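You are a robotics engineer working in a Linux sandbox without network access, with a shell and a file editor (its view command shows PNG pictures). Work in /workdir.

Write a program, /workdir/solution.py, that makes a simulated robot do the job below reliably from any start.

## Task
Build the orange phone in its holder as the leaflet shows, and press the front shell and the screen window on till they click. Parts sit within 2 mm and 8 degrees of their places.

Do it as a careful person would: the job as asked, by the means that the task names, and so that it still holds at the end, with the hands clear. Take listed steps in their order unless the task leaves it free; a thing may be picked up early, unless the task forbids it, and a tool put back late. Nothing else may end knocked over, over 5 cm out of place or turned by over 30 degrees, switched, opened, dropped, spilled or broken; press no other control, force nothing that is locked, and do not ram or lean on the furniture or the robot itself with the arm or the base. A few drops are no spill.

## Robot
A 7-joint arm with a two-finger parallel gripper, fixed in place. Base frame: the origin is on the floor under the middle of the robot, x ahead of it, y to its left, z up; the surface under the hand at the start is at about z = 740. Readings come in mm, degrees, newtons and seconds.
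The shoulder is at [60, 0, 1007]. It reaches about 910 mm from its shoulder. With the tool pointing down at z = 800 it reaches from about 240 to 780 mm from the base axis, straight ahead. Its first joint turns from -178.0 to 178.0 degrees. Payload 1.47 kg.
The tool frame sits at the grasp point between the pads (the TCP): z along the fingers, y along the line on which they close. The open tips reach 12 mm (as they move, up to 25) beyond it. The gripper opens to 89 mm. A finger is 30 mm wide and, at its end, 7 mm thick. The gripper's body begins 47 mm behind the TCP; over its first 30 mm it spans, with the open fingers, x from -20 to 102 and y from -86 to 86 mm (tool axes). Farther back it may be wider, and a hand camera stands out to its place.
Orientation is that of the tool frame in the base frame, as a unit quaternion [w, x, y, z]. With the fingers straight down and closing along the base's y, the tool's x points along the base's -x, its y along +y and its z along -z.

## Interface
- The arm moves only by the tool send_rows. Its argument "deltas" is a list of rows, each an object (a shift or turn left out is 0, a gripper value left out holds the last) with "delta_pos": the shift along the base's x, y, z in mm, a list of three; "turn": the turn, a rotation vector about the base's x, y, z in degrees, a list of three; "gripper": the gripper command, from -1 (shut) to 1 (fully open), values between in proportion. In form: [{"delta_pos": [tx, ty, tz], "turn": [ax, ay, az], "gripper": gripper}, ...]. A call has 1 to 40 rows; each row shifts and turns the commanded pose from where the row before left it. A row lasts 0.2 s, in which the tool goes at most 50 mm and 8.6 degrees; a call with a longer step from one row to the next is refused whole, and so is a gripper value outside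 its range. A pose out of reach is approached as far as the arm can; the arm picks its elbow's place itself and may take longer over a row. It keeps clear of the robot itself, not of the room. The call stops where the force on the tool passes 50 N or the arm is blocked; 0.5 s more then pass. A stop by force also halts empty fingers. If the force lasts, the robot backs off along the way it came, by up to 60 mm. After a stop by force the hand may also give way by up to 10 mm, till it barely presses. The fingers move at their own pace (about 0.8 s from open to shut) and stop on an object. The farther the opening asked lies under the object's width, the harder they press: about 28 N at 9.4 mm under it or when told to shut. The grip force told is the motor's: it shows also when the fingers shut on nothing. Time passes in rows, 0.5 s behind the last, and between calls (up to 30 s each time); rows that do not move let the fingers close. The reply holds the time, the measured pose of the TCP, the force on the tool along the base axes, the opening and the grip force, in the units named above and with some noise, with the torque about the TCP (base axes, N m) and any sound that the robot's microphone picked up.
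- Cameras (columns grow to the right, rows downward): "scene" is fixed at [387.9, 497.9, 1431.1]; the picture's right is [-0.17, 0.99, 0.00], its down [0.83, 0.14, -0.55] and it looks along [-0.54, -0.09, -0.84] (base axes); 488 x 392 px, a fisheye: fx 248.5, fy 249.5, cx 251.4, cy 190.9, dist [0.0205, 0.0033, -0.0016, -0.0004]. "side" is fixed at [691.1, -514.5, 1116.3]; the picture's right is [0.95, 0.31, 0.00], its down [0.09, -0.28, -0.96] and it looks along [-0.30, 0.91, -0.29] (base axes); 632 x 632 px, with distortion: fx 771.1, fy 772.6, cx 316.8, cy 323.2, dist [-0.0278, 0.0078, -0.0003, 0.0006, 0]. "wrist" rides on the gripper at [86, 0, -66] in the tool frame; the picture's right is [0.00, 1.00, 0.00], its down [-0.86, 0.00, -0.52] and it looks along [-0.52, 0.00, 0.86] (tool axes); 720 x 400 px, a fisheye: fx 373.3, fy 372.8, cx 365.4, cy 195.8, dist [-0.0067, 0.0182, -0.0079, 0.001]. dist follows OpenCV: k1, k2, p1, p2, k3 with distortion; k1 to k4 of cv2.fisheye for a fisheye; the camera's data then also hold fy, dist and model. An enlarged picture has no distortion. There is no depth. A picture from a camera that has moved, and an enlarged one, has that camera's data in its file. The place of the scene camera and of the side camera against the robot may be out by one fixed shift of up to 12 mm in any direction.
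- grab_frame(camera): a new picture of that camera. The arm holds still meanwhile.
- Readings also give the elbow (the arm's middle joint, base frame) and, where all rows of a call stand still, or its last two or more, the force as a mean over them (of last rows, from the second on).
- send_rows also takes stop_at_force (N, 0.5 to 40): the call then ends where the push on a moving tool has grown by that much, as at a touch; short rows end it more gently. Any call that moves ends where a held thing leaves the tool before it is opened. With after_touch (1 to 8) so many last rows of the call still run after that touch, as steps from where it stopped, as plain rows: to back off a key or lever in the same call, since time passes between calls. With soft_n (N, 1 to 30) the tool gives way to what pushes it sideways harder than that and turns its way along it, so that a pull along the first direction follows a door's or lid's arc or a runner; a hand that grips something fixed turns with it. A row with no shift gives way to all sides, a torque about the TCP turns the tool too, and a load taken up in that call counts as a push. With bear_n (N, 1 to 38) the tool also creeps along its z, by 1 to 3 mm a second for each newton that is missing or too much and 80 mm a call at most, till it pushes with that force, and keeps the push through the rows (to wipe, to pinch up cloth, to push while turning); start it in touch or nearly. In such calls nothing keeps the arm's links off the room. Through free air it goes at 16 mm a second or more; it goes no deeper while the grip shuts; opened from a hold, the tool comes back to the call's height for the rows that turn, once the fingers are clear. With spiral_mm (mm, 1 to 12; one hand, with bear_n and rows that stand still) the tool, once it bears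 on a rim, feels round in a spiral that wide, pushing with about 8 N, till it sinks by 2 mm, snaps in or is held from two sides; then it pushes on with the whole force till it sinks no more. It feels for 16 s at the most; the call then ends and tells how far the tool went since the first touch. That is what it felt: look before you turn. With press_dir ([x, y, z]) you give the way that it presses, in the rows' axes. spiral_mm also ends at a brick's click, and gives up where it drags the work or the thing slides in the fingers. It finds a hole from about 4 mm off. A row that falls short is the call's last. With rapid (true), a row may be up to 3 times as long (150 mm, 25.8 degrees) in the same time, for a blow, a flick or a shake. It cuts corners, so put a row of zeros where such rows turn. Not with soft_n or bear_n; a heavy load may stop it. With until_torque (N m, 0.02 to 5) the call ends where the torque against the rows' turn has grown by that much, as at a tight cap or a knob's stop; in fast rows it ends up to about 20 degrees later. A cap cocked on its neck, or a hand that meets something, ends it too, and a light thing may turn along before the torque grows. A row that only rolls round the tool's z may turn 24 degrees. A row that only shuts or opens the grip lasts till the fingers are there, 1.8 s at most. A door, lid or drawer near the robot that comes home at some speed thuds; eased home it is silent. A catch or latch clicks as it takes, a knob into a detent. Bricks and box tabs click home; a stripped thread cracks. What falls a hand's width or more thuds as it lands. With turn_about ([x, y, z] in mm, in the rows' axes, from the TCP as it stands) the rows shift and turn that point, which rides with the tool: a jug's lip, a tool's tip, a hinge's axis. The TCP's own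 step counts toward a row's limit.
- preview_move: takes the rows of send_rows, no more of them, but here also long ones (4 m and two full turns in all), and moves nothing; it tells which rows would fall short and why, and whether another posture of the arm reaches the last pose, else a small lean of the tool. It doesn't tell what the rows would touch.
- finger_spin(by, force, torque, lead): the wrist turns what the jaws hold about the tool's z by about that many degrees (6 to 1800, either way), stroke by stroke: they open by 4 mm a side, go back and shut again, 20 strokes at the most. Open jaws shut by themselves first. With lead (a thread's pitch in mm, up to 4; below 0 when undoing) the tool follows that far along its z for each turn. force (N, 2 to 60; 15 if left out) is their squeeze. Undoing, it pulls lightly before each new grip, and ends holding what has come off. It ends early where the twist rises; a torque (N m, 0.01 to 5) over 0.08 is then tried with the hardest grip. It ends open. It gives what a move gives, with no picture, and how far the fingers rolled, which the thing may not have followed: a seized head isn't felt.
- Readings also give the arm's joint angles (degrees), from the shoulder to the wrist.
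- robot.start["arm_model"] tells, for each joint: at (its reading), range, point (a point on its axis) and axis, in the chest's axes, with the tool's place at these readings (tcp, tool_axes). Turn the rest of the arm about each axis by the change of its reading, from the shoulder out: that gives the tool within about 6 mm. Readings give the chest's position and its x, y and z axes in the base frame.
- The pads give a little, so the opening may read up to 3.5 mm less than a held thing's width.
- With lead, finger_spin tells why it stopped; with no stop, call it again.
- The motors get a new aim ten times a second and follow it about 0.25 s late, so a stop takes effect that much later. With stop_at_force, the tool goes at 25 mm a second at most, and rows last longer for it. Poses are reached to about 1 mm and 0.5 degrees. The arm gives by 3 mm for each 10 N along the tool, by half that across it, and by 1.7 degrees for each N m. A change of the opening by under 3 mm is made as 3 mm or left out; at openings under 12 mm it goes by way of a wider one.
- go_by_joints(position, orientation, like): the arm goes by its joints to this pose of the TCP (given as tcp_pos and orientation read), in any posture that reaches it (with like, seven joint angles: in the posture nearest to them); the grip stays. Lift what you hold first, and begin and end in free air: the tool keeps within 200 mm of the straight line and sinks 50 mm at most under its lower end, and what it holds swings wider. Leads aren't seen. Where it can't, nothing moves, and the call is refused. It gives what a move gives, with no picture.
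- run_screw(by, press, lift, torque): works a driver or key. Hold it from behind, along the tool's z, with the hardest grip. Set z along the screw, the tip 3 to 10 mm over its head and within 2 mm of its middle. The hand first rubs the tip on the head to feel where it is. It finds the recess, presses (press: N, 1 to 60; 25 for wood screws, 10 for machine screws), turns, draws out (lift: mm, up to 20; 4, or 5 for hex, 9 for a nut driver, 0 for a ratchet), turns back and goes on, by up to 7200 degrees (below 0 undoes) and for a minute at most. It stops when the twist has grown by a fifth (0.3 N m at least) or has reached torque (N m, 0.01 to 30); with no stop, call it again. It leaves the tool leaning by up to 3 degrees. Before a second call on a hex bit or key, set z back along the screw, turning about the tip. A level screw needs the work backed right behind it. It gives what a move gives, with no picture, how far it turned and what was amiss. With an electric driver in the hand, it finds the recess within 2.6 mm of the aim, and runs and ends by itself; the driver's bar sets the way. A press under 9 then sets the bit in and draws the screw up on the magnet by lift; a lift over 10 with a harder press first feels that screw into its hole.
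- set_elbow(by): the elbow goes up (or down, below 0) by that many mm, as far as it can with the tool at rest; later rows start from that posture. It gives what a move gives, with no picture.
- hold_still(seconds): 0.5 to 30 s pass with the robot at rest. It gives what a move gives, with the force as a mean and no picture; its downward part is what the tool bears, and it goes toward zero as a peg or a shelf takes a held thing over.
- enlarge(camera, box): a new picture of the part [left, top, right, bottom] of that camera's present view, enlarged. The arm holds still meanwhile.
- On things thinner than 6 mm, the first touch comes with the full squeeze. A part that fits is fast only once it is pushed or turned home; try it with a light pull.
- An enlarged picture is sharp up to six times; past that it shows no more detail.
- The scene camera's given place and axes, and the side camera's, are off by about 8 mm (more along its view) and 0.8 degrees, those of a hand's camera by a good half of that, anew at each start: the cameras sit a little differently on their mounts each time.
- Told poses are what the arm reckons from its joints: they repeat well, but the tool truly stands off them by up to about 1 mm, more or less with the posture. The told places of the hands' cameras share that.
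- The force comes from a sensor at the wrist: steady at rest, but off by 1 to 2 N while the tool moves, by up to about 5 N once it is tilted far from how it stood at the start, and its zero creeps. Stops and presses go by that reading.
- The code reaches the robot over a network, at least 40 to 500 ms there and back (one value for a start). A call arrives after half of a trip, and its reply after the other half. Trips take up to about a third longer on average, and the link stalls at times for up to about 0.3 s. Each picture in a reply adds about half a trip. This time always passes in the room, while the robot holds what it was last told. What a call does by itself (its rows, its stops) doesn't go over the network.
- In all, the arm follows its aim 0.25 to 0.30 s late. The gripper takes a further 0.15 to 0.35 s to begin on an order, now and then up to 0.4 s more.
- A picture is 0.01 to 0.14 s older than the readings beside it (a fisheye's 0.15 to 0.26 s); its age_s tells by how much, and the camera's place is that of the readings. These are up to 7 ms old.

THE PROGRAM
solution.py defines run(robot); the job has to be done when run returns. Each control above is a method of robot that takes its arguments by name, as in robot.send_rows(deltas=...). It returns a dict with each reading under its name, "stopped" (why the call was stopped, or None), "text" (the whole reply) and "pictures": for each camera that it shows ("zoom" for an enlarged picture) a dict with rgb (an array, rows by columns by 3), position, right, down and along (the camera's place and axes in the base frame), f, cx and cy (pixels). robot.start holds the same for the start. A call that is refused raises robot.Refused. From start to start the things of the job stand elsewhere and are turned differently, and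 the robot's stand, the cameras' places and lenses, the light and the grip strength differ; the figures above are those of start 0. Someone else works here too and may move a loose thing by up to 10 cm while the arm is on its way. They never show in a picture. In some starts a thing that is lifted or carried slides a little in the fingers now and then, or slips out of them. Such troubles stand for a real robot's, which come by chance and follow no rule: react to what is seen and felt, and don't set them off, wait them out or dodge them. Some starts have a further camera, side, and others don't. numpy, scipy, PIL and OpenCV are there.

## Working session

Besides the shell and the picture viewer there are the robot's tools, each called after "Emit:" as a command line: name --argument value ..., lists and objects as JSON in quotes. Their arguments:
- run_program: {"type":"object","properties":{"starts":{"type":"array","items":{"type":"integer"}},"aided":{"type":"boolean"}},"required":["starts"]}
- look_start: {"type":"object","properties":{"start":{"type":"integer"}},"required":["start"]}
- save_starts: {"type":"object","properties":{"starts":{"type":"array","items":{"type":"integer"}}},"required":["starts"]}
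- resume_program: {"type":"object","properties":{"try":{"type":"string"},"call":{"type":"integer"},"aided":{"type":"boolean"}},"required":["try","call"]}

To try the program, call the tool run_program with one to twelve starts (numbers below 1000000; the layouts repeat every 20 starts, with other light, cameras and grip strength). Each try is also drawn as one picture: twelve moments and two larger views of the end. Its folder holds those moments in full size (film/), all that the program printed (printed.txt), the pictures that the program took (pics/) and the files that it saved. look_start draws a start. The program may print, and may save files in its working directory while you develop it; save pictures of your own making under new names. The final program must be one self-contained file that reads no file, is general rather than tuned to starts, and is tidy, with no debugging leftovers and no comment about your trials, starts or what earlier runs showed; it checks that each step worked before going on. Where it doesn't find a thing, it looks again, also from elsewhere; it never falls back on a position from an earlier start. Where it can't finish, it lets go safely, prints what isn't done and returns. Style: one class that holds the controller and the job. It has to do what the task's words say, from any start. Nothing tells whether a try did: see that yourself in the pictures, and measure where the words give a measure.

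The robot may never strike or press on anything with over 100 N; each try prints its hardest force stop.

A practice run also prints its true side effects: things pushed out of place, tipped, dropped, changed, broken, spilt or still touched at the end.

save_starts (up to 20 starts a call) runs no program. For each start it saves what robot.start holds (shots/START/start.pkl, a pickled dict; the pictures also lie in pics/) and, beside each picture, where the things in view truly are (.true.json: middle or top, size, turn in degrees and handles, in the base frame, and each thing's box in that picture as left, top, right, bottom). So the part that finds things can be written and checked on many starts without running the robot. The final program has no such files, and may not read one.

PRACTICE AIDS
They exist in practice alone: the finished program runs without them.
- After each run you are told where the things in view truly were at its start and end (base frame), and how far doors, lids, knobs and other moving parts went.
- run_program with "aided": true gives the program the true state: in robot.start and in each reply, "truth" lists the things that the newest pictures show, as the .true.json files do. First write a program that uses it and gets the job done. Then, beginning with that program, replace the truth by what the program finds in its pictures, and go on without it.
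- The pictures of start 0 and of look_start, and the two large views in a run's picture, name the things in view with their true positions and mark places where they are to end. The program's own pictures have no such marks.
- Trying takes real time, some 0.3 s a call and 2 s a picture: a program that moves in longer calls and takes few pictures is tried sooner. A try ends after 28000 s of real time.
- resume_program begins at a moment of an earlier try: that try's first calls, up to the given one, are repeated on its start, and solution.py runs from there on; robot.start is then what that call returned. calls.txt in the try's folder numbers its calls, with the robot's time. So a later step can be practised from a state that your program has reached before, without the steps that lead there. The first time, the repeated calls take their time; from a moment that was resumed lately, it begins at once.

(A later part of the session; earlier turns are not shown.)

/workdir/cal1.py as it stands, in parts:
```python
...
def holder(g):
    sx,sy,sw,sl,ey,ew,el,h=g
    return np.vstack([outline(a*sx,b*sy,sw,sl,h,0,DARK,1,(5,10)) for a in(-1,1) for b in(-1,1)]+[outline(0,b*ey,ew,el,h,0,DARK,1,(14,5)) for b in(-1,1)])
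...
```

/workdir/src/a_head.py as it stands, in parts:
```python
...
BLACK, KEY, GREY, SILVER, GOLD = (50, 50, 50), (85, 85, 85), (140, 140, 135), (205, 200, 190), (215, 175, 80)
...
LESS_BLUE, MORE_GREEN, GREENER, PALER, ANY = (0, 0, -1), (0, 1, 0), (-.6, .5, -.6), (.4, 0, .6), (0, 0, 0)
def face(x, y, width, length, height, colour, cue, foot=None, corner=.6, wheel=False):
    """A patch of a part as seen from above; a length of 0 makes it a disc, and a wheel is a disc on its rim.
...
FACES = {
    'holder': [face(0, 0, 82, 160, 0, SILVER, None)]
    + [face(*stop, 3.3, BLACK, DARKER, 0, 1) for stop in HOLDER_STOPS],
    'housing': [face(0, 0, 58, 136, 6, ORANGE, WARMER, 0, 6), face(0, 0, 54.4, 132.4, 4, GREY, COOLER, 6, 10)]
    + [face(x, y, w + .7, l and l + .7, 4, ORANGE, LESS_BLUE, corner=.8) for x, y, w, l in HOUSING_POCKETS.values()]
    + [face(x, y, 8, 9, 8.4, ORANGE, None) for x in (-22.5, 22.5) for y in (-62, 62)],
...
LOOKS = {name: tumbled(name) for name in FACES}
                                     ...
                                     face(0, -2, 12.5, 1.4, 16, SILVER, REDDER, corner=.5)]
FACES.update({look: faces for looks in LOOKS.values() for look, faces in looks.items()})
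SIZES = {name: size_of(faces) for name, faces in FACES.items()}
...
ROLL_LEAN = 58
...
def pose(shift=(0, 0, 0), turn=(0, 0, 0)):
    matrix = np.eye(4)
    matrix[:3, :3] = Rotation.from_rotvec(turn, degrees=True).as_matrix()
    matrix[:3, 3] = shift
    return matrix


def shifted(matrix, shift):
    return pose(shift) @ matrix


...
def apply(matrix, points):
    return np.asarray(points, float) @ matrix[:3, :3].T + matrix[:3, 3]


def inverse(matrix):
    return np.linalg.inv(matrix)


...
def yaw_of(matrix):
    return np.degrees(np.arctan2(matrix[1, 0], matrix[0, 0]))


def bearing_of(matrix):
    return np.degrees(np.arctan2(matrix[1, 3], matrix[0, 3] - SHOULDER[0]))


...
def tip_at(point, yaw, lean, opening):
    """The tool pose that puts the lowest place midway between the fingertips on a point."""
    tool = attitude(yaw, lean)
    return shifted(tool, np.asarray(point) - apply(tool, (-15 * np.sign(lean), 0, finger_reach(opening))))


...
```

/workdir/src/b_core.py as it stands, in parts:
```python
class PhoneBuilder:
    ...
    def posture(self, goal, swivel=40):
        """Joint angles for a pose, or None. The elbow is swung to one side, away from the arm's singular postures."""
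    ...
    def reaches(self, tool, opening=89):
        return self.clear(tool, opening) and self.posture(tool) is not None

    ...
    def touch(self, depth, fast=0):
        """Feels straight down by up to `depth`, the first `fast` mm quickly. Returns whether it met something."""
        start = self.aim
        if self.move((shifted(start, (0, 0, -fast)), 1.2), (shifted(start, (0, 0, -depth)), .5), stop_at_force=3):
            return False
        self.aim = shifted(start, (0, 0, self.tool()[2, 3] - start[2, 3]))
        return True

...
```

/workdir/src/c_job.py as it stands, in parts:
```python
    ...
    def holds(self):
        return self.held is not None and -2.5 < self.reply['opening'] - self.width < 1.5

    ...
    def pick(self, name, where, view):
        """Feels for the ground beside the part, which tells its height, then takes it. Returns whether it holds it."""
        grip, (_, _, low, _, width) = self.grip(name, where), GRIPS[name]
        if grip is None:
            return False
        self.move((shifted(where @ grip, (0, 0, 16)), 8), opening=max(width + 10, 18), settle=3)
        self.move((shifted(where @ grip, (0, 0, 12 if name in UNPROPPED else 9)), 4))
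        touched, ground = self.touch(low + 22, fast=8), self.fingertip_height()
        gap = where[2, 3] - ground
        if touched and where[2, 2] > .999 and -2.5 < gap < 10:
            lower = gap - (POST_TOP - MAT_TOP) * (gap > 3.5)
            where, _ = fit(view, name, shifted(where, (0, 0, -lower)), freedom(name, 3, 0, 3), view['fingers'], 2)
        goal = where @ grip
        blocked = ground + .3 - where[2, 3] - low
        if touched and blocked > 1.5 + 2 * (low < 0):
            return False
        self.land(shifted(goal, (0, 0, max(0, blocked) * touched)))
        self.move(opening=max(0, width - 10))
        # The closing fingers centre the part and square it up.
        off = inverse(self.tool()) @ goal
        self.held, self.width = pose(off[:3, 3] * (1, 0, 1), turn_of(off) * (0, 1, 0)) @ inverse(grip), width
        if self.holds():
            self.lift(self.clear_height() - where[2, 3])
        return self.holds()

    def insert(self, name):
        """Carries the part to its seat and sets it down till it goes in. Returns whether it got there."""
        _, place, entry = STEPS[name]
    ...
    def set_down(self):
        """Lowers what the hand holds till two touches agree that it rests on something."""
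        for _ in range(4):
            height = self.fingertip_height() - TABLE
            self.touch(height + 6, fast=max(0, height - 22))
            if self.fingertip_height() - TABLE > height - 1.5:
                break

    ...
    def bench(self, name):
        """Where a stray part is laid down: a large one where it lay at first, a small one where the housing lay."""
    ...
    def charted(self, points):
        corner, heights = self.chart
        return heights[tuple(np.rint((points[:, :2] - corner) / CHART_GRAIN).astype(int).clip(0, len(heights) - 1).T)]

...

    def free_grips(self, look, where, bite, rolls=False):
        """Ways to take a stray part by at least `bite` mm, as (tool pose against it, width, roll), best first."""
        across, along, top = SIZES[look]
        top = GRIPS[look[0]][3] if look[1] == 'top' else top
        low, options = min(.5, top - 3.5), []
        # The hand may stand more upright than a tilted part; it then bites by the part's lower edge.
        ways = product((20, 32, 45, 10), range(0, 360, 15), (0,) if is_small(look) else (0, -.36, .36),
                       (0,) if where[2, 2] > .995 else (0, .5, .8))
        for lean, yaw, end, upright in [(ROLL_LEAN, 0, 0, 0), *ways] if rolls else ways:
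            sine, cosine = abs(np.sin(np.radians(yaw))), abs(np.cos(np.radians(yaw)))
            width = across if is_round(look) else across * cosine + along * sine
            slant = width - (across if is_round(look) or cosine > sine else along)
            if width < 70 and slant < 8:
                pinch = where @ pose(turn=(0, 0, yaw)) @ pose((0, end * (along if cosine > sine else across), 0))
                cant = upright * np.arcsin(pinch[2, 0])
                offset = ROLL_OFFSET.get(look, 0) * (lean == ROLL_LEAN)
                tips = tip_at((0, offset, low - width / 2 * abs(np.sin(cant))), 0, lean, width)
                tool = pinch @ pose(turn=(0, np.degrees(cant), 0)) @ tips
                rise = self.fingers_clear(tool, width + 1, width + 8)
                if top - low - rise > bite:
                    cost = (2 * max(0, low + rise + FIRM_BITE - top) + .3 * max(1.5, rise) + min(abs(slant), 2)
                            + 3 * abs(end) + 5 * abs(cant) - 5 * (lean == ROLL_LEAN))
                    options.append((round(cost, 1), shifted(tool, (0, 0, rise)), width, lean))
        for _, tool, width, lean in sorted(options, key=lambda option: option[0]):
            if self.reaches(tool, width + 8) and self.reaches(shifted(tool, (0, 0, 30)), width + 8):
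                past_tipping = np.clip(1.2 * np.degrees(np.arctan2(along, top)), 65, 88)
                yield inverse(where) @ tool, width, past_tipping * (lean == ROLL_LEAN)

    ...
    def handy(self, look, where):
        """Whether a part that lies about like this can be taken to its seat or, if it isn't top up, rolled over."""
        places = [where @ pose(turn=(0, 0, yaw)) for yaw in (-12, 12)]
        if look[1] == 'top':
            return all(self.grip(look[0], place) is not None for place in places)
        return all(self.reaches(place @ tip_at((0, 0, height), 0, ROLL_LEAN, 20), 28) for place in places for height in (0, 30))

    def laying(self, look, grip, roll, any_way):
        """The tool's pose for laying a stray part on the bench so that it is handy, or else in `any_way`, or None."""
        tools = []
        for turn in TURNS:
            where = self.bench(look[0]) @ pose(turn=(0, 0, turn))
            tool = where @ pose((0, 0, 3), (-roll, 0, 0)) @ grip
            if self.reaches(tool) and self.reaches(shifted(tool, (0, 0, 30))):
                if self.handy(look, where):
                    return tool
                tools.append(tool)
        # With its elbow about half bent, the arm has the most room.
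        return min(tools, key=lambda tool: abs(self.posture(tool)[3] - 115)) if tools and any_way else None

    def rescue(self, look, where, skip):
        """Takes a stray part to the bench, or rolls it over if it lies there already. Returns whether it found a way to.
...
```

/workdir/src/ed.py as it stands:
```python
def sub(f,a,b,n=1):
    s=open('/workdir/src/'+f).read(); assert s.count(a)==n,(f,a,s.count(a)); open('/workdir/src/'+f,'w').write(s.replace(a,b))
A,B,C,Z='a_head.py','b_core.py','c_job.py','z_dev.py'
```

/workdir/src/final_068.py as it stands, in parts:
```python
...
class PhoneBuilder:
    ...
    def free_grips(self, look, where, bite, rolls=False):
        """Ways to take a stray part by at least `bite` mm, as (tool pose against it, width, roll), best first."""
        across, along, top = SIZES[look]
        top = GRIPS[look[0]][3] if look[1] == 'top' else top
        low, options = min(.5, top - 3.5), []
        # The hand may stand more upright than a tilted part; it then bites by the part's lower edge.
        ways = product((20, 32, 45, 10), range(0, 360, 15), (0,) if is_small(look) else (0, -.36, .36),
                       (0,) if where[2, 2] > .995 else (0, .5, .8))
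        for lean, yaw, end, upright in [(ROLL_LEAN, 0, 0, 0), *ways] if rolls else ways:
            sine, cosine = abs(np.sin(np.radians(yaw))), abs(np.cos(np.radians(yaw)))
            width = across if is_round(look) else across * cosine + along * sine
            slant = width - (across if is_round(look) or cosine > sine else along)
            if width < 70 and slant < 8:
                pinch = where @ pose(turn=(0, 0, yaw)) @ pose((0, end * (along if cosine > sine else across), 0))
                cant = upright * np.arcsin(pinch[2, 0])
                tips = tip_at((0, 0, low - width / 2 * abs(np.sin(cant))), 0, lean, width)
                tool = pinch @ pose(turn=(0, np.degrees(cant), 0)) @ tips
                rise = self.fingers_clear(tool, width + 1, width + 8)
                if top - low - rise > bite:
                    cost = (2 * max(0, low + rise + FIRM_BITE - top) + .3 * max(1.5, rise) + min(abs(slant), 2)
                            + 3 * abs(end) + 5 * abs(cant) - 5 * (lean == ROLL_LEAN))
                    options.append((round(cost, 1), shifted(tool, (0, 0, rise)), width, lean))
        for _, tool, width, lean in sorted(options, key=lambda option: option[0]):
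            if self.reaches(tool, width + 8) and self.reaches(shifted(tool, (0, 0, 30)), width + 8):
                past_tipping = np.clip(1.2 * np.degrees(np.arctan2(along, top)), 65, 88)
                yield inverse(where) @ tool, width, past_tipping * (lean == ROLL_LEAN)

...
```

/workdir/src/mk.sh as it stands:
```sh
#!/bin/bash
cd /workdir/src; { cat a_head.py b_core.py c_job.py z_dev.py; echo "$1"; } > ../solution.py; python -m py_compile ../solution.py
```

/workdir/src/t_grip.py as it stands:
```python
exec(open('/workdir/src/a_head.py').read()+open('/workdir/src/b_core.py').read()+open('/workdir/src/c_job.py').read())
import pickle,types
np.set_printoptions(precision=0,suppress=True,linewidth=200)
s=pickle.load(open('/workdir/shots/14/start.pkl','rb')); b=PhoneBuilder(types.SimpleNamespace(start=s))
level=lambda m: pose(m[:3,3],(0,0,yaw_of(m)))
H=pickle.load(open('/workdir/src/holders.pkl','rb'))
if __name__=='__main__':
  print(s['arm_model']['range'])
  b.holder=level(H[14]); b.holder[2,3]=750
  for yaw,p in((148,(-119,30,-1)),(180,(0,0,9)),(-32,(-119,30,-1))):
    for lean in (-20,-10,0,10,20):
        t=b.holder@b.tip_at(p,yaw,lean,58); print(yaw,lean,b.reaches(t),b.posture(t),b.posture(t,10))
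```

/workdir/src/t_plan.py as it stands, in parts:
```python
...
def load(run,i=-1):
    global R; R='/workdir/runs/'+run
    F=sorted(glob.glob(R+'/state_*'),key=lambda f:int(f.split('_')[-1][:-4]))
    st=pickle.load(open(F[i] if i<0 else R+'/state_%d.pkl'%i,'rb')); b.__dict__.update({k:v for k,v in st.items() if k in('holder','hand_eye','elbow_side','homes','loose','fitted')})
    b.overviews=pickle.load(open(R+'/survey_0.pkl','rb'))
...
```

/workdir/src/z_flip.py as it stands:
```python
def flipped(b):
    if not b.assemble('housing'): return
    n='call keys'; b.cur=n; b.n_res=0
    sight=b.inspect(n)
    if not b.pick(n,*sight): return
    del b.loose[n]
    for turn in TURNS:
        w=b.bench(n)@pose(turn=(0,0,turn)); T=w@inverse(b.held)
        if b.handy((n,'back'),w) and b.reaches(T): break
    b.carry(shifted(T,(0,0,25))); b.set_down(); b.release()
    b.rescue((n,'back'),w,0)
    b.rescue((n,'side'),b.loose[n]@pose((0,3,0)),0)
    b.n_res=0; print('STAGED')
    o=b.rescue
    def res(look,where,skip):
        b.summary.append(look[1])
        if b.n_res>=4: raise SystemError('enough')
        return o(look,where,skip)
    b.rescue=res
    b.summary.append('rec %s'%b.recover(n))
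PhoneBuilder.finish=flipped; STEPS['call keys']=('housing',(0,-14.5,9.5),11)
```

View /workdir/v/a.png

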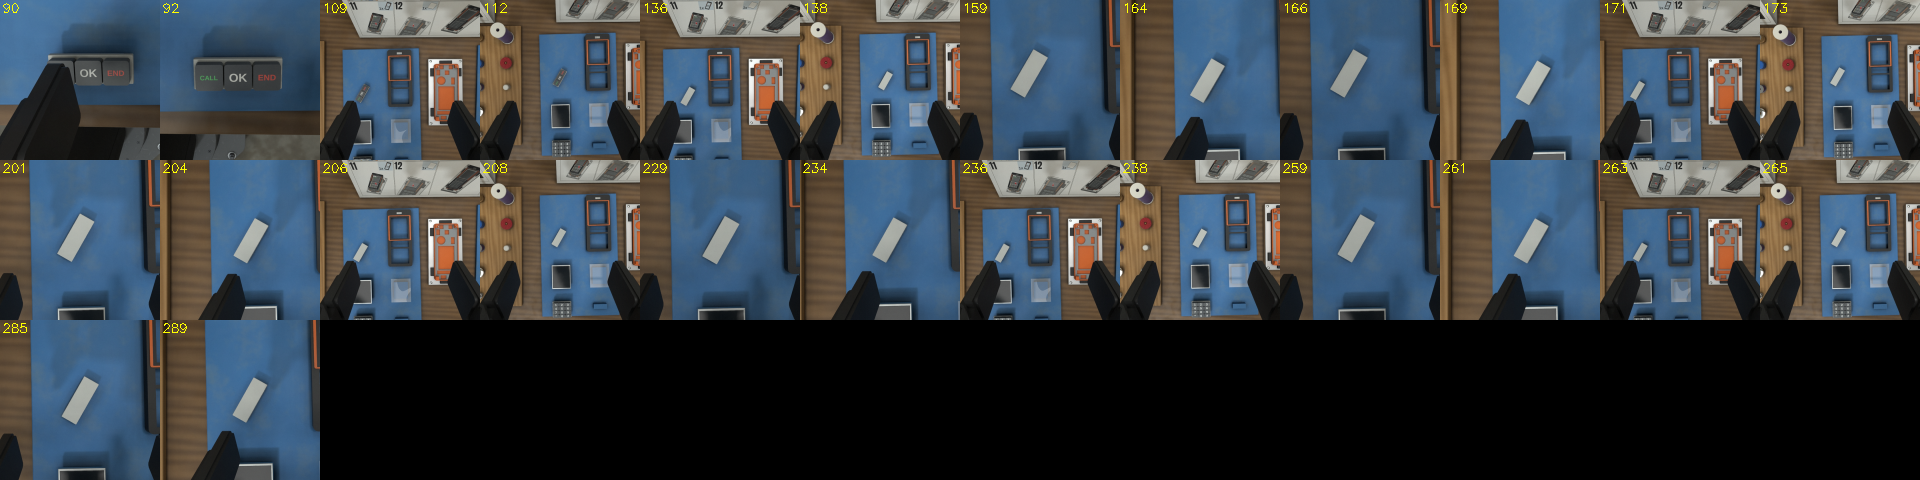

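```bash
cd /workdir/src; cp a_head.068 a_head.py; cp c_job.068 c_job.py; cmp b_core.068 b_core.py; cat t_lay2.py; cat mkf.sh; cat > /tmp/e.py <<'EOF'
from ed import *
sub(A, """FACES.update({look: faces""", """
# The call keys don't stay on their side, so from their back they are toppled end over end.
TOPPLED = 'call keys', 'back'
LOOKS['call keys'][TOPPLED] = [face(0, 0, 16, 44, 7.2, GREY, ANY, 0, .9)]
FACES.update({look: faces""")
sub(C, """                tips = tip_at((0, 0, low - width / 2 * abs(np.sin(cant))), 0, lean, width)
""", """                rear = (along / 2 - 3) * (look == TOPPLED and lean == ROLL_LEAN)
                tips = tip_at((0, -rear, low - width / 2 * abs(np.sin(cant))), 0, lean, width)
""")
sub(C, """past_tipping = np.clip(""", """past_tipping = 106 if look == TOPPLED else np.clip(""")
sub(C, """            tool = where @ pose((0, 0, 3), (-roll, 0, 0)) @ grip
""", """            tool = where @ pose((0, 0, SIZES[look][1] / 2 if roll > 90 else 3), (-roll, 0, 0)) @ grip
""")
sub(C, """    def free_grips(self""", """    def hand_room(self):
        \"\"\"How far the hand can sink before its camera comes near what stands round a stray part.\"\"\"
        camera = apply(self.aim, [(x, y, -47) for x in range(60, 103, 3) for y in range(-36, 37, 3)])
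        return (camera[:, 2] - self.charted(camera)).min() - 4

    def free_grips(self""")
sub(C, """                if self.holds():
                    self.set_down()
                    laid""", """                if self.holds():
                    if rolls and look == TOPPLED:
                        self.touch(self.hand_room(), fast=self.hand_room() / 2)
                    else:
                        self.set_down()
                    laid""")
EOF
PYTHONPATH=. python /tmp/e.py; ./mkf.sh; diff final_068.py ../solution.py
```

```text
exec(open('/workdir/src/t_plan.py').read().split("if __name__=='__main__':\n    load")[0])
for run in ('038_start1228','037_start1224','037_start1225','037_start1226','037_start1220','037_start1223','037_start1222'):
    load(run); look=('ringer','back'); grip=tip_at((0,0,.5),0,58,20); roll=88; print(run,b.bench('ringer')[:3,3])
    for turn in TURNS:
        where=b.bench('ringer')@pose(turn=(0,0,turn)); tool=where@pose((0,0,3),(-roll,0,0))@grip
        P=b.posture(shifted(tool,(0,0,30)))
        if P is not None and b.reaches(tool): print('  ',turn,b.handy(look,where),P.round())
#!/bin/bash
cd /workdir/src; { cat a_head.py b_core.py c_job.py; printf '\n\ndef run(robot):\n    PhoneBuilder(robot).build()\n'; } > ../solution.py; python -m py_compile ../solution.py; wc ../solution.py
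 1732 12358 94513 ../solution.py
120a121,124
> 
> # The call keys don't stay on their side, so from their back they are toppled end over end.
> TOPPLED = 'call keys', 'back'
> LOOKS['call keys'][TOPPLED] = [face(0, 0, 16, 44, 7.2, GREY, ANY, 0, .9)]
1470a1475,1479
>     def hand_room(self):
>         """How far the hand can sink before its camera comes near what stands round a stray part."""
>         camera = apply(self.aim, [(x, y, -47) for x in range(60, 103, 3) for y in range(-36, 37, 3)])
>         return (camera[:, 2] - self.charted(camera)).min() - 4
> 
1486c1495,1496
<                 tips = tip_at((0, 0, low - width / 2 * abs(np.sin(cant))), 0, lean, width)
---
>                 rear = (along / 2 - 3) * (look == TOPPLED and lean == ROLL_LEAN)
>                 tips = tip_at((0, -rear, low - width / 2 * abs(np.sin(cant))), 0, lean, width)
1495c1505
<                 past_tipping = np.clip(1.2 * np.degrees(np.arctan2(along, top)), 65, 88)
---
>                 past_tipping = 106 if look == TOPPLED else np.clip(1.2 * np.degrees(np.arctan2(along, top)), 65, 88)
1571c1581
<             tool = where @ pose((0, 0, 3), (-roll, 0, 0)) @ grip
---
>             tool = where @ pose((0, 0, SIZES[look][1] / 2 if roll > 90 else 3), (-roll, 0, 0)) @ grip
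1618c1628,1631
<                     self.set_down()
---
>                     if rolls and look == TOPPLED:
>                         self.touch(self.hand_room(), fast=self.hand_room() / 2)
>                     else:
>                         self.set_down()
```

```bash
cd /workdir/src; sed -n 1,30p t_plan.py | cut -c1-260; python - <<'EOF'
import pickle
H=pickle.load(open('holders.pkl','rb')); print(type(H),len(H)); print(list(H.items())[:2] if isinstance(H,dict) else H[:2])
EOF
cat t_bench.py | cut -c1-250 | head -20
```

```text
exec(open('/workdir/src/t_grip.py').read().split("if __name__")[0])
import time,glob
np.set_printoptions(precision=1,suppress=True)
def load(run,i=-1):
    global R; R='/workdir/runs/'+run
    F=sorted(glob.glob(R+'/state_*'),key=lambda f:int(f.split('_')[-1][:-4]))
    st=pickle.load(open(F[i] if i<0 else R+'/state_%d.pkl'%i,'rb')); b.__dict__.update({k:v for k,v in st.items() if k in('holder','hand_eye','elbow_side','homes','loose','fitted')})
    b.overviews=pickle.load(open(R+'/survey_0.pkl','rb'))
def rec(k,name,p):
    f=pickle.load(open(R+'/fit%04d.pkl'%k,'rb')); v=f['view']; v['image']=cv2.imread(R+'/img%04d.jpg'%v['id'])[:,:,::-1].astype(np.float32)
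    g=b.resting(name,b.holder@pose(p),v['camera'][:3,3]); s,look,w=recognise(v,name,g,f['solids'],3.5); W=inverse(b.holder)@w
    print('rec',k,'%.2f'%s,look,W[:3,3],turn_of(W)); return look,w
def t(look,w):
    t=time.time(); b.map_round(look[0],w); f=[(round(yaw_of(g)-90),round(np.degrees(np.arccos(-g[2,2])))) for g,_,_ in islice(b.free_grips(look,w,FIRM_BITE),3)]
    S=list(islice(b.slides(look,w),2)); print(look,(inverse(b.holder)@w)[:3,3],'firm',f,'weak',any(b.free_grips(look,w,.5)),[((inverse(b.holder)@s[-1])[:3,3].round().tolist(),turn_of(inverse(b.holder)@s[-1]).round().tolist()) for s in S],'%.0fs'%(time.time()-t
if __name__=='__main__':
    load('029_start1070'); t(*rec(236,'window',(-9.8,17,16)))
    for p,y in(((-2.5,27,17),7),((1,10,17),6),((-23,14,17),7),((-40,0,10),0)): t(('window','top'),b.holder@pose(p,(0,0,y)))
    load('029_start1063'); t(*rec(75,'ringer',(-114,-7,0)))

    load('030_start1073',251); t(('board','top'),b.holder@pose((49.6,20.4,-1.3),(0,20.1,0)))
    load('030_start1074',275); t(('board','top'),b.holder@pose((66.5,15.2,.5),(0,-26.2,0)))
    load('030_start1079'); t(('earphone connector','back'),b.holder@pose((75.6,78.9,-10.3),(0,0,61)))
    t(('earpiece','back'),b.holder@pose((13,-19,11.4),(0,0,0)))
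    b.fitted={'housing':np.eye(4)}
    for n,p,r in (('cell',(50,0,-1),(0,25,0)),('screen',(55,0,-3),(0,15,10)),('number pad',(68,0,-7),(0,-12,10)),('aerial',(55,0,-10),(0,0,80)),('camera',(47,0,-10),(0,0,10))): 
        w=b.settled((n,'top'),b.holder@pose(np.add(p,(0,0,8*(not is_small(n)))),r))[0]; print(turn_of(inverse(b.holder)@w)); t((n,'top'),w)
<class 'dict'> 20
[(0, array([[ 7.05816048e-01,  7.08392129e-01,  2.07305568e-03,
         4.63899108e+02],
       [-7.08393706e-01,  7.05805638e-01,  4.09379209e-03,
         2.59481907e+02],
       [ 1.43683570e-03, -4.35800375e-03,  9.99989472e-01,
         7.48600512e+02],
       [ 0.00000000e+00,  0.00000000e+00,  0.00000000e+00,
         1.00000000e+00]])), (1, array([[ 7.04904238e-01,  7.09298313e-01,  2.43270976e-03,
         4.60739223e+02],
       [-7.09301751e-01,  7.04904296e-01,  9.79398248e-04,
         2.59898669e+02],
       [-1.02014203e-03, -2.41590727e-03,  9.99996561e-01,
         7.47112144e+02],
       [ 0.00000000e+00,  0.00000000e+00,  0.00000000e+00,
         1.00000000e+00]]))]
exec(open('/workdir/src/t_grip.py').read().split("if __name__")[0])
T=pickle.load(open('/workdir/src/truth.pkl','rb'))
for L in range(20):
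    b.holder=level(H[L]); b.holder[2,3]=750; b.fitted={k:np.eye(4) for k in('housing','board','shell')}; b.elbow_side=-1 if bearing_of(b.holder)>0 else 1
    b.homes={'housing':level(T[L]['housing'])}
    g=tip_at((0,0,1),0,58,8); t=b.laying(('motor','back'),g,72); R=inverse(b.bench('motor'))@t
    ok=[b.reaches(shifted(b.bench('motor')@tip_at((0,0,1),yaw_of(R)-90+d,58,8),(0,0,z)),16) for d in(-12,0,12) for z in (0,30)]
    j0,j1=b.posture(b.bench('motor')@tip_at((0,0,1),yaw_of(R)-90,58,8)),b.posture(t)
    print(L,round(yaw_of(R)-90),all(ok),j0,j1)
```

```bash
cd /workdir/src; cat > t_top.py <<'EOF'
exec(open('/workdir/src/t_grip.py').read().split("if __name__")[0])
T=pickle.load(open('/workdir/src/truth.pkl','rb'))
np.set_printoptions(precision=0,suppress=True,linewidth=200)
for L in range(20):
    b.holder=level(H[L]); b.holder[2,3]=750; b.fitted={k:np.eye(4) for k in('housing','board')}; b.elbow_side=-1 if bearing_of(b.holder)>0 else 1
    b.homes={'housing':level(T[L]['housing'])}; b.homes['housing'][2,3]=746
    b.loose={'shell':b.homes['housing']@pose((100,0,0))}
    g=tip_at((0,-19,.5),0,58,16); out=[]
    for turn in range(-180,180,15):
        w=b.bench('call keys')@pose(turn=(0,0,turn)); t=w@pose((0,0,22),(-106,0,0))@g
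        a=b.handy(TOPPLED,w); c=b.reaches(t) and b.reaches(shifted(t,(0,0,30)))
        out.append('%s%s'%('G' if a else '.','L' if c else '.'))
    t=b.laying(TOPPLED,g,106,True)
    print('%2d'%L,' '.join(out),None if t is None else (round(yaw_of(inverse(b.holder)@t)-90),b.posture(t),apply(inverse(b.holder)@t,(102,0,-47))))
EOF
python t_top.py
```

```text
 0 .L .L .L .. .L .L .L .L .L .. .. .. .. .. .. .. .. .. G. .. .. .. .. .L (-90, array([-21.,  48.,  60., 124.,  11.,  39.,  69.]), array([-73.,   4.,  -3.]))
 1 .L .L .L .. .L .L .L .L .L .. .. .. G. .. .. .. .. .. G. .. .. .. .. .L (-90, array([-19.,  48.,  59., 123.,  11.,  39.,  70.]), array([-77.,  13.,  -3.]))
 2 .L .L .. .. .L .L .L .L .L .L .. .. .. .. .. .. .. G. G. G. .. .. .. .L (-90, array([-26.,  48.,  60., 125.,   8.,  43.,  67.]), array([-74., -13.,  -3.]))
 3 .L .L .. .L .L .L .L .. .. .. .. .. .. .. .. .. G. G. .. .. .. .. .. .L (-180, array([ -12.,   50.,   57.,  120., -139.,   28.,  -76.]), array([-212., -125.,   -3.]))
 4 .. .L .L .L .L .L .L .L .L .. .. .. .. .. .. G. G. G. G. .. .. .. .. .. (-60, array([ 40.,  50., -57., 106.,  67., 100.,  16.]), array([-98.,  83.,  -3.]))
 5 .L .L .L .L .L .L .L .L .L .. .. .. .. .. G. G. G. G. G. .. .. .. .. .. (-60, array([ 33.,  51., -56., 103.,  63., 102.,  12.]), array([-100.,   91.,   -3.]))
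 6 .L .L .L .L .L .L .L .L .L .. .. .. .. .. G. G. G. G. .. .. .. .. .. .. (-90, array([ 37.,  45., -65., 124.,  76.,  95.,  20.]), array([-84.,  18.,  -3.]))
 7 .L .L .. .L .L .L .L .L .. .. .. G. .. .. .. .. G. G. G. .. .. .. .. .L (-120, array([-27.,  51.,  56., 116.,  16.,  30.,  76.]), array([-85., -70.,  -3.]))
 8 .. .L .L .L .L .L .L .L .L .. .. .. .. .. .. G. G. G. G. .. .. .. .. .. (-60, array([ 40.,  50., -57., 108.,  66., 100.,  14.]), array([-90.,  78.,  -3.]))
 9 .L .L .L .. .L .L .L .L .L .. .. .. .. .. .. .. .. G. G. .. .. .. .. .L (-90, array([-13.,  53.,  53., 106.,   8.,  50.,  70.]), array([-80.,  22.,  -3.]))
10 .L .L .. .L .L .L .L .. .. .. .. .. .. .. .. .. G. G. .. .. .. .. .. .L (-180, array([ -12.,   50.,   57.,  119., -138.,   29.,  -76.]), array([-215., -122.,   -3.]))
11 .L .L .. .. .L .L .L .L .L .. .. G. .. .. .. .. .. G. G. .. .. .. .. .L (-90, array([-23.,  49.,  58., 119.,   8.,  46.,  68.]), array([-64.,  13.,  -3.]))
12 .L .L .L .. .L .L .L .L .L .. .. G. G. .. .. .. .. G. G. .. .. .. .. .L (-150, array([  -9.,   52.,   55.,  115., -151.,    5.,  -86.]), array([-131.,  -96.,   -3.]))
13 .L .L .. .. .L .L .L .L .L .. .. .. .. .. .. .. .. G. G. .. .. .. .. .L (-90, array([-17.,  54.,  53., 104.,   6.,  54.,  68.]), array([-80.,  12.,  -3.]))
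14 .L .L .. .. .L .L .L .L .L .. .. .. .. .. .. .. .. G. G. .. .. .. .. .. (-90, array([-17.,  53.,  53., 106.,   7.,  53.,  68.]), array([-94.,   7.,  -3.]))
15 .L .. .. .L .L .L .L .L .L .. .. .. .. .. .. .. G. G. G. .. .. .. .. .L (-90, array([-28.,  52.,  55., 109.,   4.,  58.,  64.]), array([-73.,  14.,  -3.]))
16 .L .L .L .. .L .L .L .L .L .. .. .. G. .. .. .. .. G. G. .. .. .. .. .. (-150, array([  -9.,   50.,   57.,  119., -153.,    9.,  -81.]), array([-158., -108.,   -3.]))
17 .L .L .. .. .L .L .L .L .L .. .. .. .. .. .. .. .. G. G. .. .. .. .. .L (-90, array([-24.,  51.,  56., 113.,   6.,  52.,  67.]), array([-76.,  23.,  -3.]))
18 .L .L .L .. .. .L .L .L .L .. .. .. G. .. .. .. .. .. G. .. .. .. .. .L (-90, array([ -7.,  51.,  56., 115.,  13.,  38.,  73.]), array([-78.,   5.,  -3.]))
19 .L .L .L .. .. .L .L .L .L .. .. .. G. .. .. .. .. .. G. .. .. .. .. .L (-90, array([-10.,  48.,  59., 123.,  14.,  33.,  72.]), array([-79.,  21.,  -3.]))
```

```bash
cd /workdir/src; python - <<'EOF'
s=open('z_flip.py').read()
s=s.replace("    b.rescue((n,'side'),b.loose[n]@pose((0,3,0)),0)\n","").replace("(n,'back')","(n,'old')")
s+="FACES['call keys','old']=[face(0,0,44,16,7.2,GREY,ANY,0,.9)]; SIZES['call keys','old']=(44,16,7)\n"
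s=s.replace("n_res>=4","n_res>=5")
open('z_flip.py','w').write(s)
EOF
./mk.sh "$(cat z_flip.py)"
```

```text
(no output)
```

Emit:
run_program --starts '[1447,1440,1443,1445]' --aided true

```text
start 1447: the program ran to its end; ended at 634 s after 201 calls; force stops 0; side effects: none; picture: runs/072_start1447/film.png
truly, at the start (base frame, mm): rear housing middle [519.0, 396.0, 752.0], turned -44.0 degrees; phone cell middle [773.0, 204.0, 756.0], turned -47.0 degrees; ringer middle [817.0, 162.0, 756.0], turned -47.0 degrees; vibrator motor middle [679.0, 111.0, 756.0], turned -47.0 degrees; rear camera middle [719.0, 67.0, 756.0], turned -47.0 degrees; torch diode middle [642.0, 77.0, 756.0], turned -47.0 degrees; torch diode middle [682.0, 33.0, 756.0], turned -47.0 degrees; earphone connector middle [757.0, 20.0, 756.0], turned -47.0 degrees; aerial strip middle [736.0, 131.0, 756.0], turned -47.0 degrees; charging connector middle [722.0, -12.0, 756.0], turned -47.0 degrees; mouthpiece capsule middle [605.0, 43.0, 756.0], turned -47.0 degrees; main board middle [835.0, 89.0, 754.0], turned -47.0 degrees; phone screen middle [431.0, 305.0, 755.0], turned -44.0 degrees; earpiece middle [646.0, -1.0, 755.0], turned -47.0 degrees; call key strip middle [446.0, 188.0, 757.0], turned -44.0 degrees; number pad middle [378.0, 250.0, 757.0], turned -44.0 degrees
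truly, at the end (base frame, mm): rear housing middle [639.0, 229.0, 756.0], turned -45.0 degrees; phone cell middle [773.0, 204.0, 756.0], turned -47.0 degrees; ringer middle [817.0, 162.0, 756.0], turned -47.0 degrees; vibrator motor middle [679.0, 111.0, 756.0], turned -47.0 degrees; rear camera middle [719.0, 67.0, 756.0], turned -47.0 degrees; torch diode middle [642.0, 77.0, 756.0], turned -47.0 degrees; torch diode middle [682.0, 33.0, 756.0], turned -47.0 degrees; earphone connector middle [757.0, 20.0, 756.0], turned -47.0 degrees; aerial strip middle [736.0, 131.0, 756.0], turned -47.0 degrees; charging connector middle [722.0, -12.0, 756.0], turned -47.0 degrees; mouthpiece capsule middle [605.0, 43.0, 756.0], turned -47.0 degrees; main board middle [835.0, 89.0, 754.0], turned -47.0 degrees; phone screen middle [431.0, 305.0, 755.0], turned -44.0 degrees; earpiece middle [646.0, -1.0, 755.0], turned -47.0 degrees; call key strip middle [494.0, 370.0, 750.0], turned -45.0 degrees; number pad middle [378.0, 250.0, 757.0], turned -44.0 degrees
back back top rec True | fitted 1

start 1440: the program ran to its end; ended at 538 s after 183 calls; force stops 0; side effects: none; picture: runs/072_start1440/film.png
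truly, at the start (base frame, mm): rear housing middle [343.0, 436.0, 752.0], turned -47.0 degrees; phone cell middle [580.0, 249.0, 756.0], turned -44.0 degrees; ringer middle [626.0, 210.0, 756.0], turned -44.0 degrees; vibrator motor middle [491.0, 152.0, 756.0], turned -44.0 degrees; rear camera middle [534.0, 110.0, 756.0], turned -44.0 degrees; torch diode middle [456.0, 117.0, 756.0], turned -44.0 degrees; torch diode middle [499.0, 75.0, 756.0], turned -44.0 degrees; earphone connector middle [574.0, 66.0, 756.0], turned -44.0 degrees; aerial strip middle [547.0, 176.0, 756.0], turned -44.0 degrees; charging connector middle [540.0, 31.0, 756.0], turned -44.0 degrees; mouthpiece capsule middle [421.0, 81.0, 756.0], turned -44.0 degrees; main board middle [648.0, 138.0, 754.0], turned -44.0 degrees; phone screen middle [251.0, 350.0, 755.0], turned -47.0 degrees; earpiece middle [464.0, 39.0, 755.0], turned -44.0 degrees; call key strip middle [261.0, 232.0, 757.0], turned -47.0 degrees; number pad middle [195.0, 297.0, 757.0], turned -47.0 degrees
truly, at the end (base frame, mm): rear housing middle [463.0, 264.0, 756.0], turned -45.0 degrees; phone cell middle [580.0, 249.0, 756.0], turned -44.0 degrees; ringer middle [626.0, 210.0, 756.0], turned -44.0 degrees; vibrator motor middle [491.0, 152.0, 756.0], turned -44.0 degrees; rear camera middle [534.0, 110.0, 756.0], turned -44.0 degrees; torch diode middle [456.0, 117.0, 756.0], turned -44.0 degrees; torch diode middle [499.0, 75.0, 756.0], turned -44.0 degrees; earphone connector middle [574.0, 66.0, 756.0], turned -44.0 degrees; aerial strip middle [547.0, 176.0, 756.0], turned -44.0 degrees; charging connector middle [540.0, 31.0, 756.0], turned -44.0 degrees; mouthpiece capsule middle [421.0, 81.0,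 756.0], turned -44.0 degrees; main board middle [648.0, 138.0, 754.0], turned -44.0 degrees; phone screen middle [252.0, 350.0, 755.0], turned -46.0 degrees; earpiece middle [464.0, 39.0, 755.0], turned -44.0 degrees; call key strip middle [335.0, 394.0, 750.0], turned 135.0 degrees; number pad middle [196.0, 297.0, 757.0], turned -46.0 degrees
noswing noswing back back noswing rec True | fitted 1

start 1443: the program ran to its end; ended at 499 s after 168 calls; force stops 0; side effects: none; picture: runs/072_start1443/film.png
truly, at the start (base frame, mm): rear housing middle [519.0, 483.0, 752.0], turned -45.0 degrees; phone cell middle [769.0, 294.0, 756.0], turned -47.0 degrees; ringer middle [813.0, 253.0, 756.0], turned -47.0 degrees; vibrator motor middle [676.0, 200.0, 756.0], turned -47.0 degrees; rear camera middle [717.0, 157.0, 756.0], turned -47.0 degrees; torch diode middle [640.0, 166.0, 756.0], turned -47.0 degrees; torch diode middle [681.0, 122.0, 756.0], turned -47.0 degrees; earphone connector middle [756.0, 110.0, 756.0], turned -47.0 degrees; aerial strip middle [733.0, 221.0, 756.0], turned -47.0 degrees; charging connector middle [721.0, 77.0, 756.0], turned -47.0 degrees; mouthpiece capsule middle [604.0, 131.0, 756.0], turned -47.0 degrees; main board middle [833.0, 180.0, 754.0], turned -47.0 degrees; phone screen middle [430.0, 393.0, 755.0], turned -45.0 degrees; earpiece middle [645.0, 88.0, 755.0], turned -47.0 degrees; call key strip middle [444.0, 276.0, 757.0], turned -45.0 degrees; number pad middle [376.0, 338.0, 757.0], turned -45.0 degrees
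truly, at the end (base frame, mm): rear housing middle [639.0, 300.0, 756.0], turned -45.0 degrees; phone cell middle [769.0, 294.0, 756.0], turned -47.0 degrees; ringer middle [813.0, 253.0, 756.0], turned -47.0 degrees; vibrator motor middle [676.0, 200.0, 756.0], turned -47.0 degrees; rear camera middle [717.0, 157.0, 756.0], turned -47.0 degrees; torch diode middle [640.0, 166.0, 756.0], turned -47.0 degrees; torch diode middle [681.0, 122.0, 756.0], turned -47.0 degrees; earphone connector middle [756.0, 110.0, 756.0], turned -47.0 degrees; aerial strip middle [733.0, 221.0, 756.0], turned -47.0 degrees; charging connector middle [721.0, 77.0, 756.0], turned -47.0 degrees; mouthpiece capsule middle [604.0, 131.0, 756.0], turned -47.0 degrees; main board middle [833.0, 180.0, 754.0], turned -47.0 degrees; phone screen middle [430.0, 393.0, 755.0], turned -45.0 degrees; earpiece middle [645.0, 88.0, 755.0], turned -47.0 degrees; call key strip middle [493.0, 458.0, 750.0], turned 105.0 degrees; number pad middle [376.0, 338.0, 757.0], turned -45.0 degrees
back back rec True | fitted 1

start 1445: the program ran to its end; ended at 716 s after 229 calls; force stops 0; side effects: none; picture: runs/072_start1445/film.png
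truly, at the start (base frame, mm): rear housing middle [516.0, 71.0, 752.0], turned -92.0 degrees; phone cell middle [535.0, -254.0, 756.0], turned -91.0 degrees; ringer middle [538.0, -314.0, 756.0], turned -91.0 degrees; vibrator motor middle [403.0, -257.0, 756.0], turned -91.0 degrees; rear camera middle [402.0, -317.0, 756.0], turned -91.0 degrees; torch diode middle [353.0, -256.0, 756.0], turned -91.0 degrees; torch diode middle [352.0, -316.0, 756.0], turned -91.0 degrees; earphone connector middle [398.0, -377.0, 756.0], turned -91.0 degrees; aerial strip middle [459.0, -281.0, 756.0], turned -91.0 degrees; charging connector middle [350.0, -376.0, 756.0], turned -91.0 degrees; mouthpiece capsule middle [303.0, -256.0, 756.0], turned -91.0 degrees; main board middle [502.0, -380.0, 754.0], turned -91.0 degrees; phone screen middle [390.0, 76.0, 755.0], turned -92.0 degrees; earpiece middle [302.0, -316.0, 755.0], turned -91.0 degrees; call key strip middle [312.0, -13.0, 757.0], turned -92.0 degrees; number pad middle [313.0, 80.0, 757.0], turned -92.0 degrees
truly, at the end (base frame, mm): rear housing middle [464.0, -140.0, 756.0], turned -90.0 degrees; phone cell middle [535.0, -254.0, 756.0], turned -91.0 degrees; ringer middle [538.0, -314.0, 756.0], turned -91.0 degrees; vibrator motor middle [403.0, -257.0, 756.0], turned -91.0 degrees; rear camera middle [402.0, -317.0, 756.0], turned -91.0 degrees; torch diode middle [353.0, -256.0, 756.0], turned -91.0 degrees; torch diode middle [352.0, -316.0, 756.0], turned -91.0 degrees; earphone connector middle [398.0, -377.0, 756.0], turned -91.0 degrees; aerial strip middle [459.0, -281.0, 756.0], turned -91.0 degrees; charging connector middle [350.0, -376.0, 756.0], turned -91.0 degrees; mouthpiece capsule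 middle [303.0, -256.0, 756.0], turned -91.0 degrees; main board middle [502.0, -380.0, 754.0], turned -91.0 degrees; phone screen middle [390.0, 76.0, 755.0], turned -92.0 degrees; earpiece middle [302.0, -316.0, 755.0], turned -91.0 degrees; call key strip middle [482.0, 71.0, 750.0], turned -90.0 degrees; number pad middle [313.0, 79.0, 757.0], turned -92.0 degrees
noswing noswing back back noswing noswing top rec True | fitted 1
```

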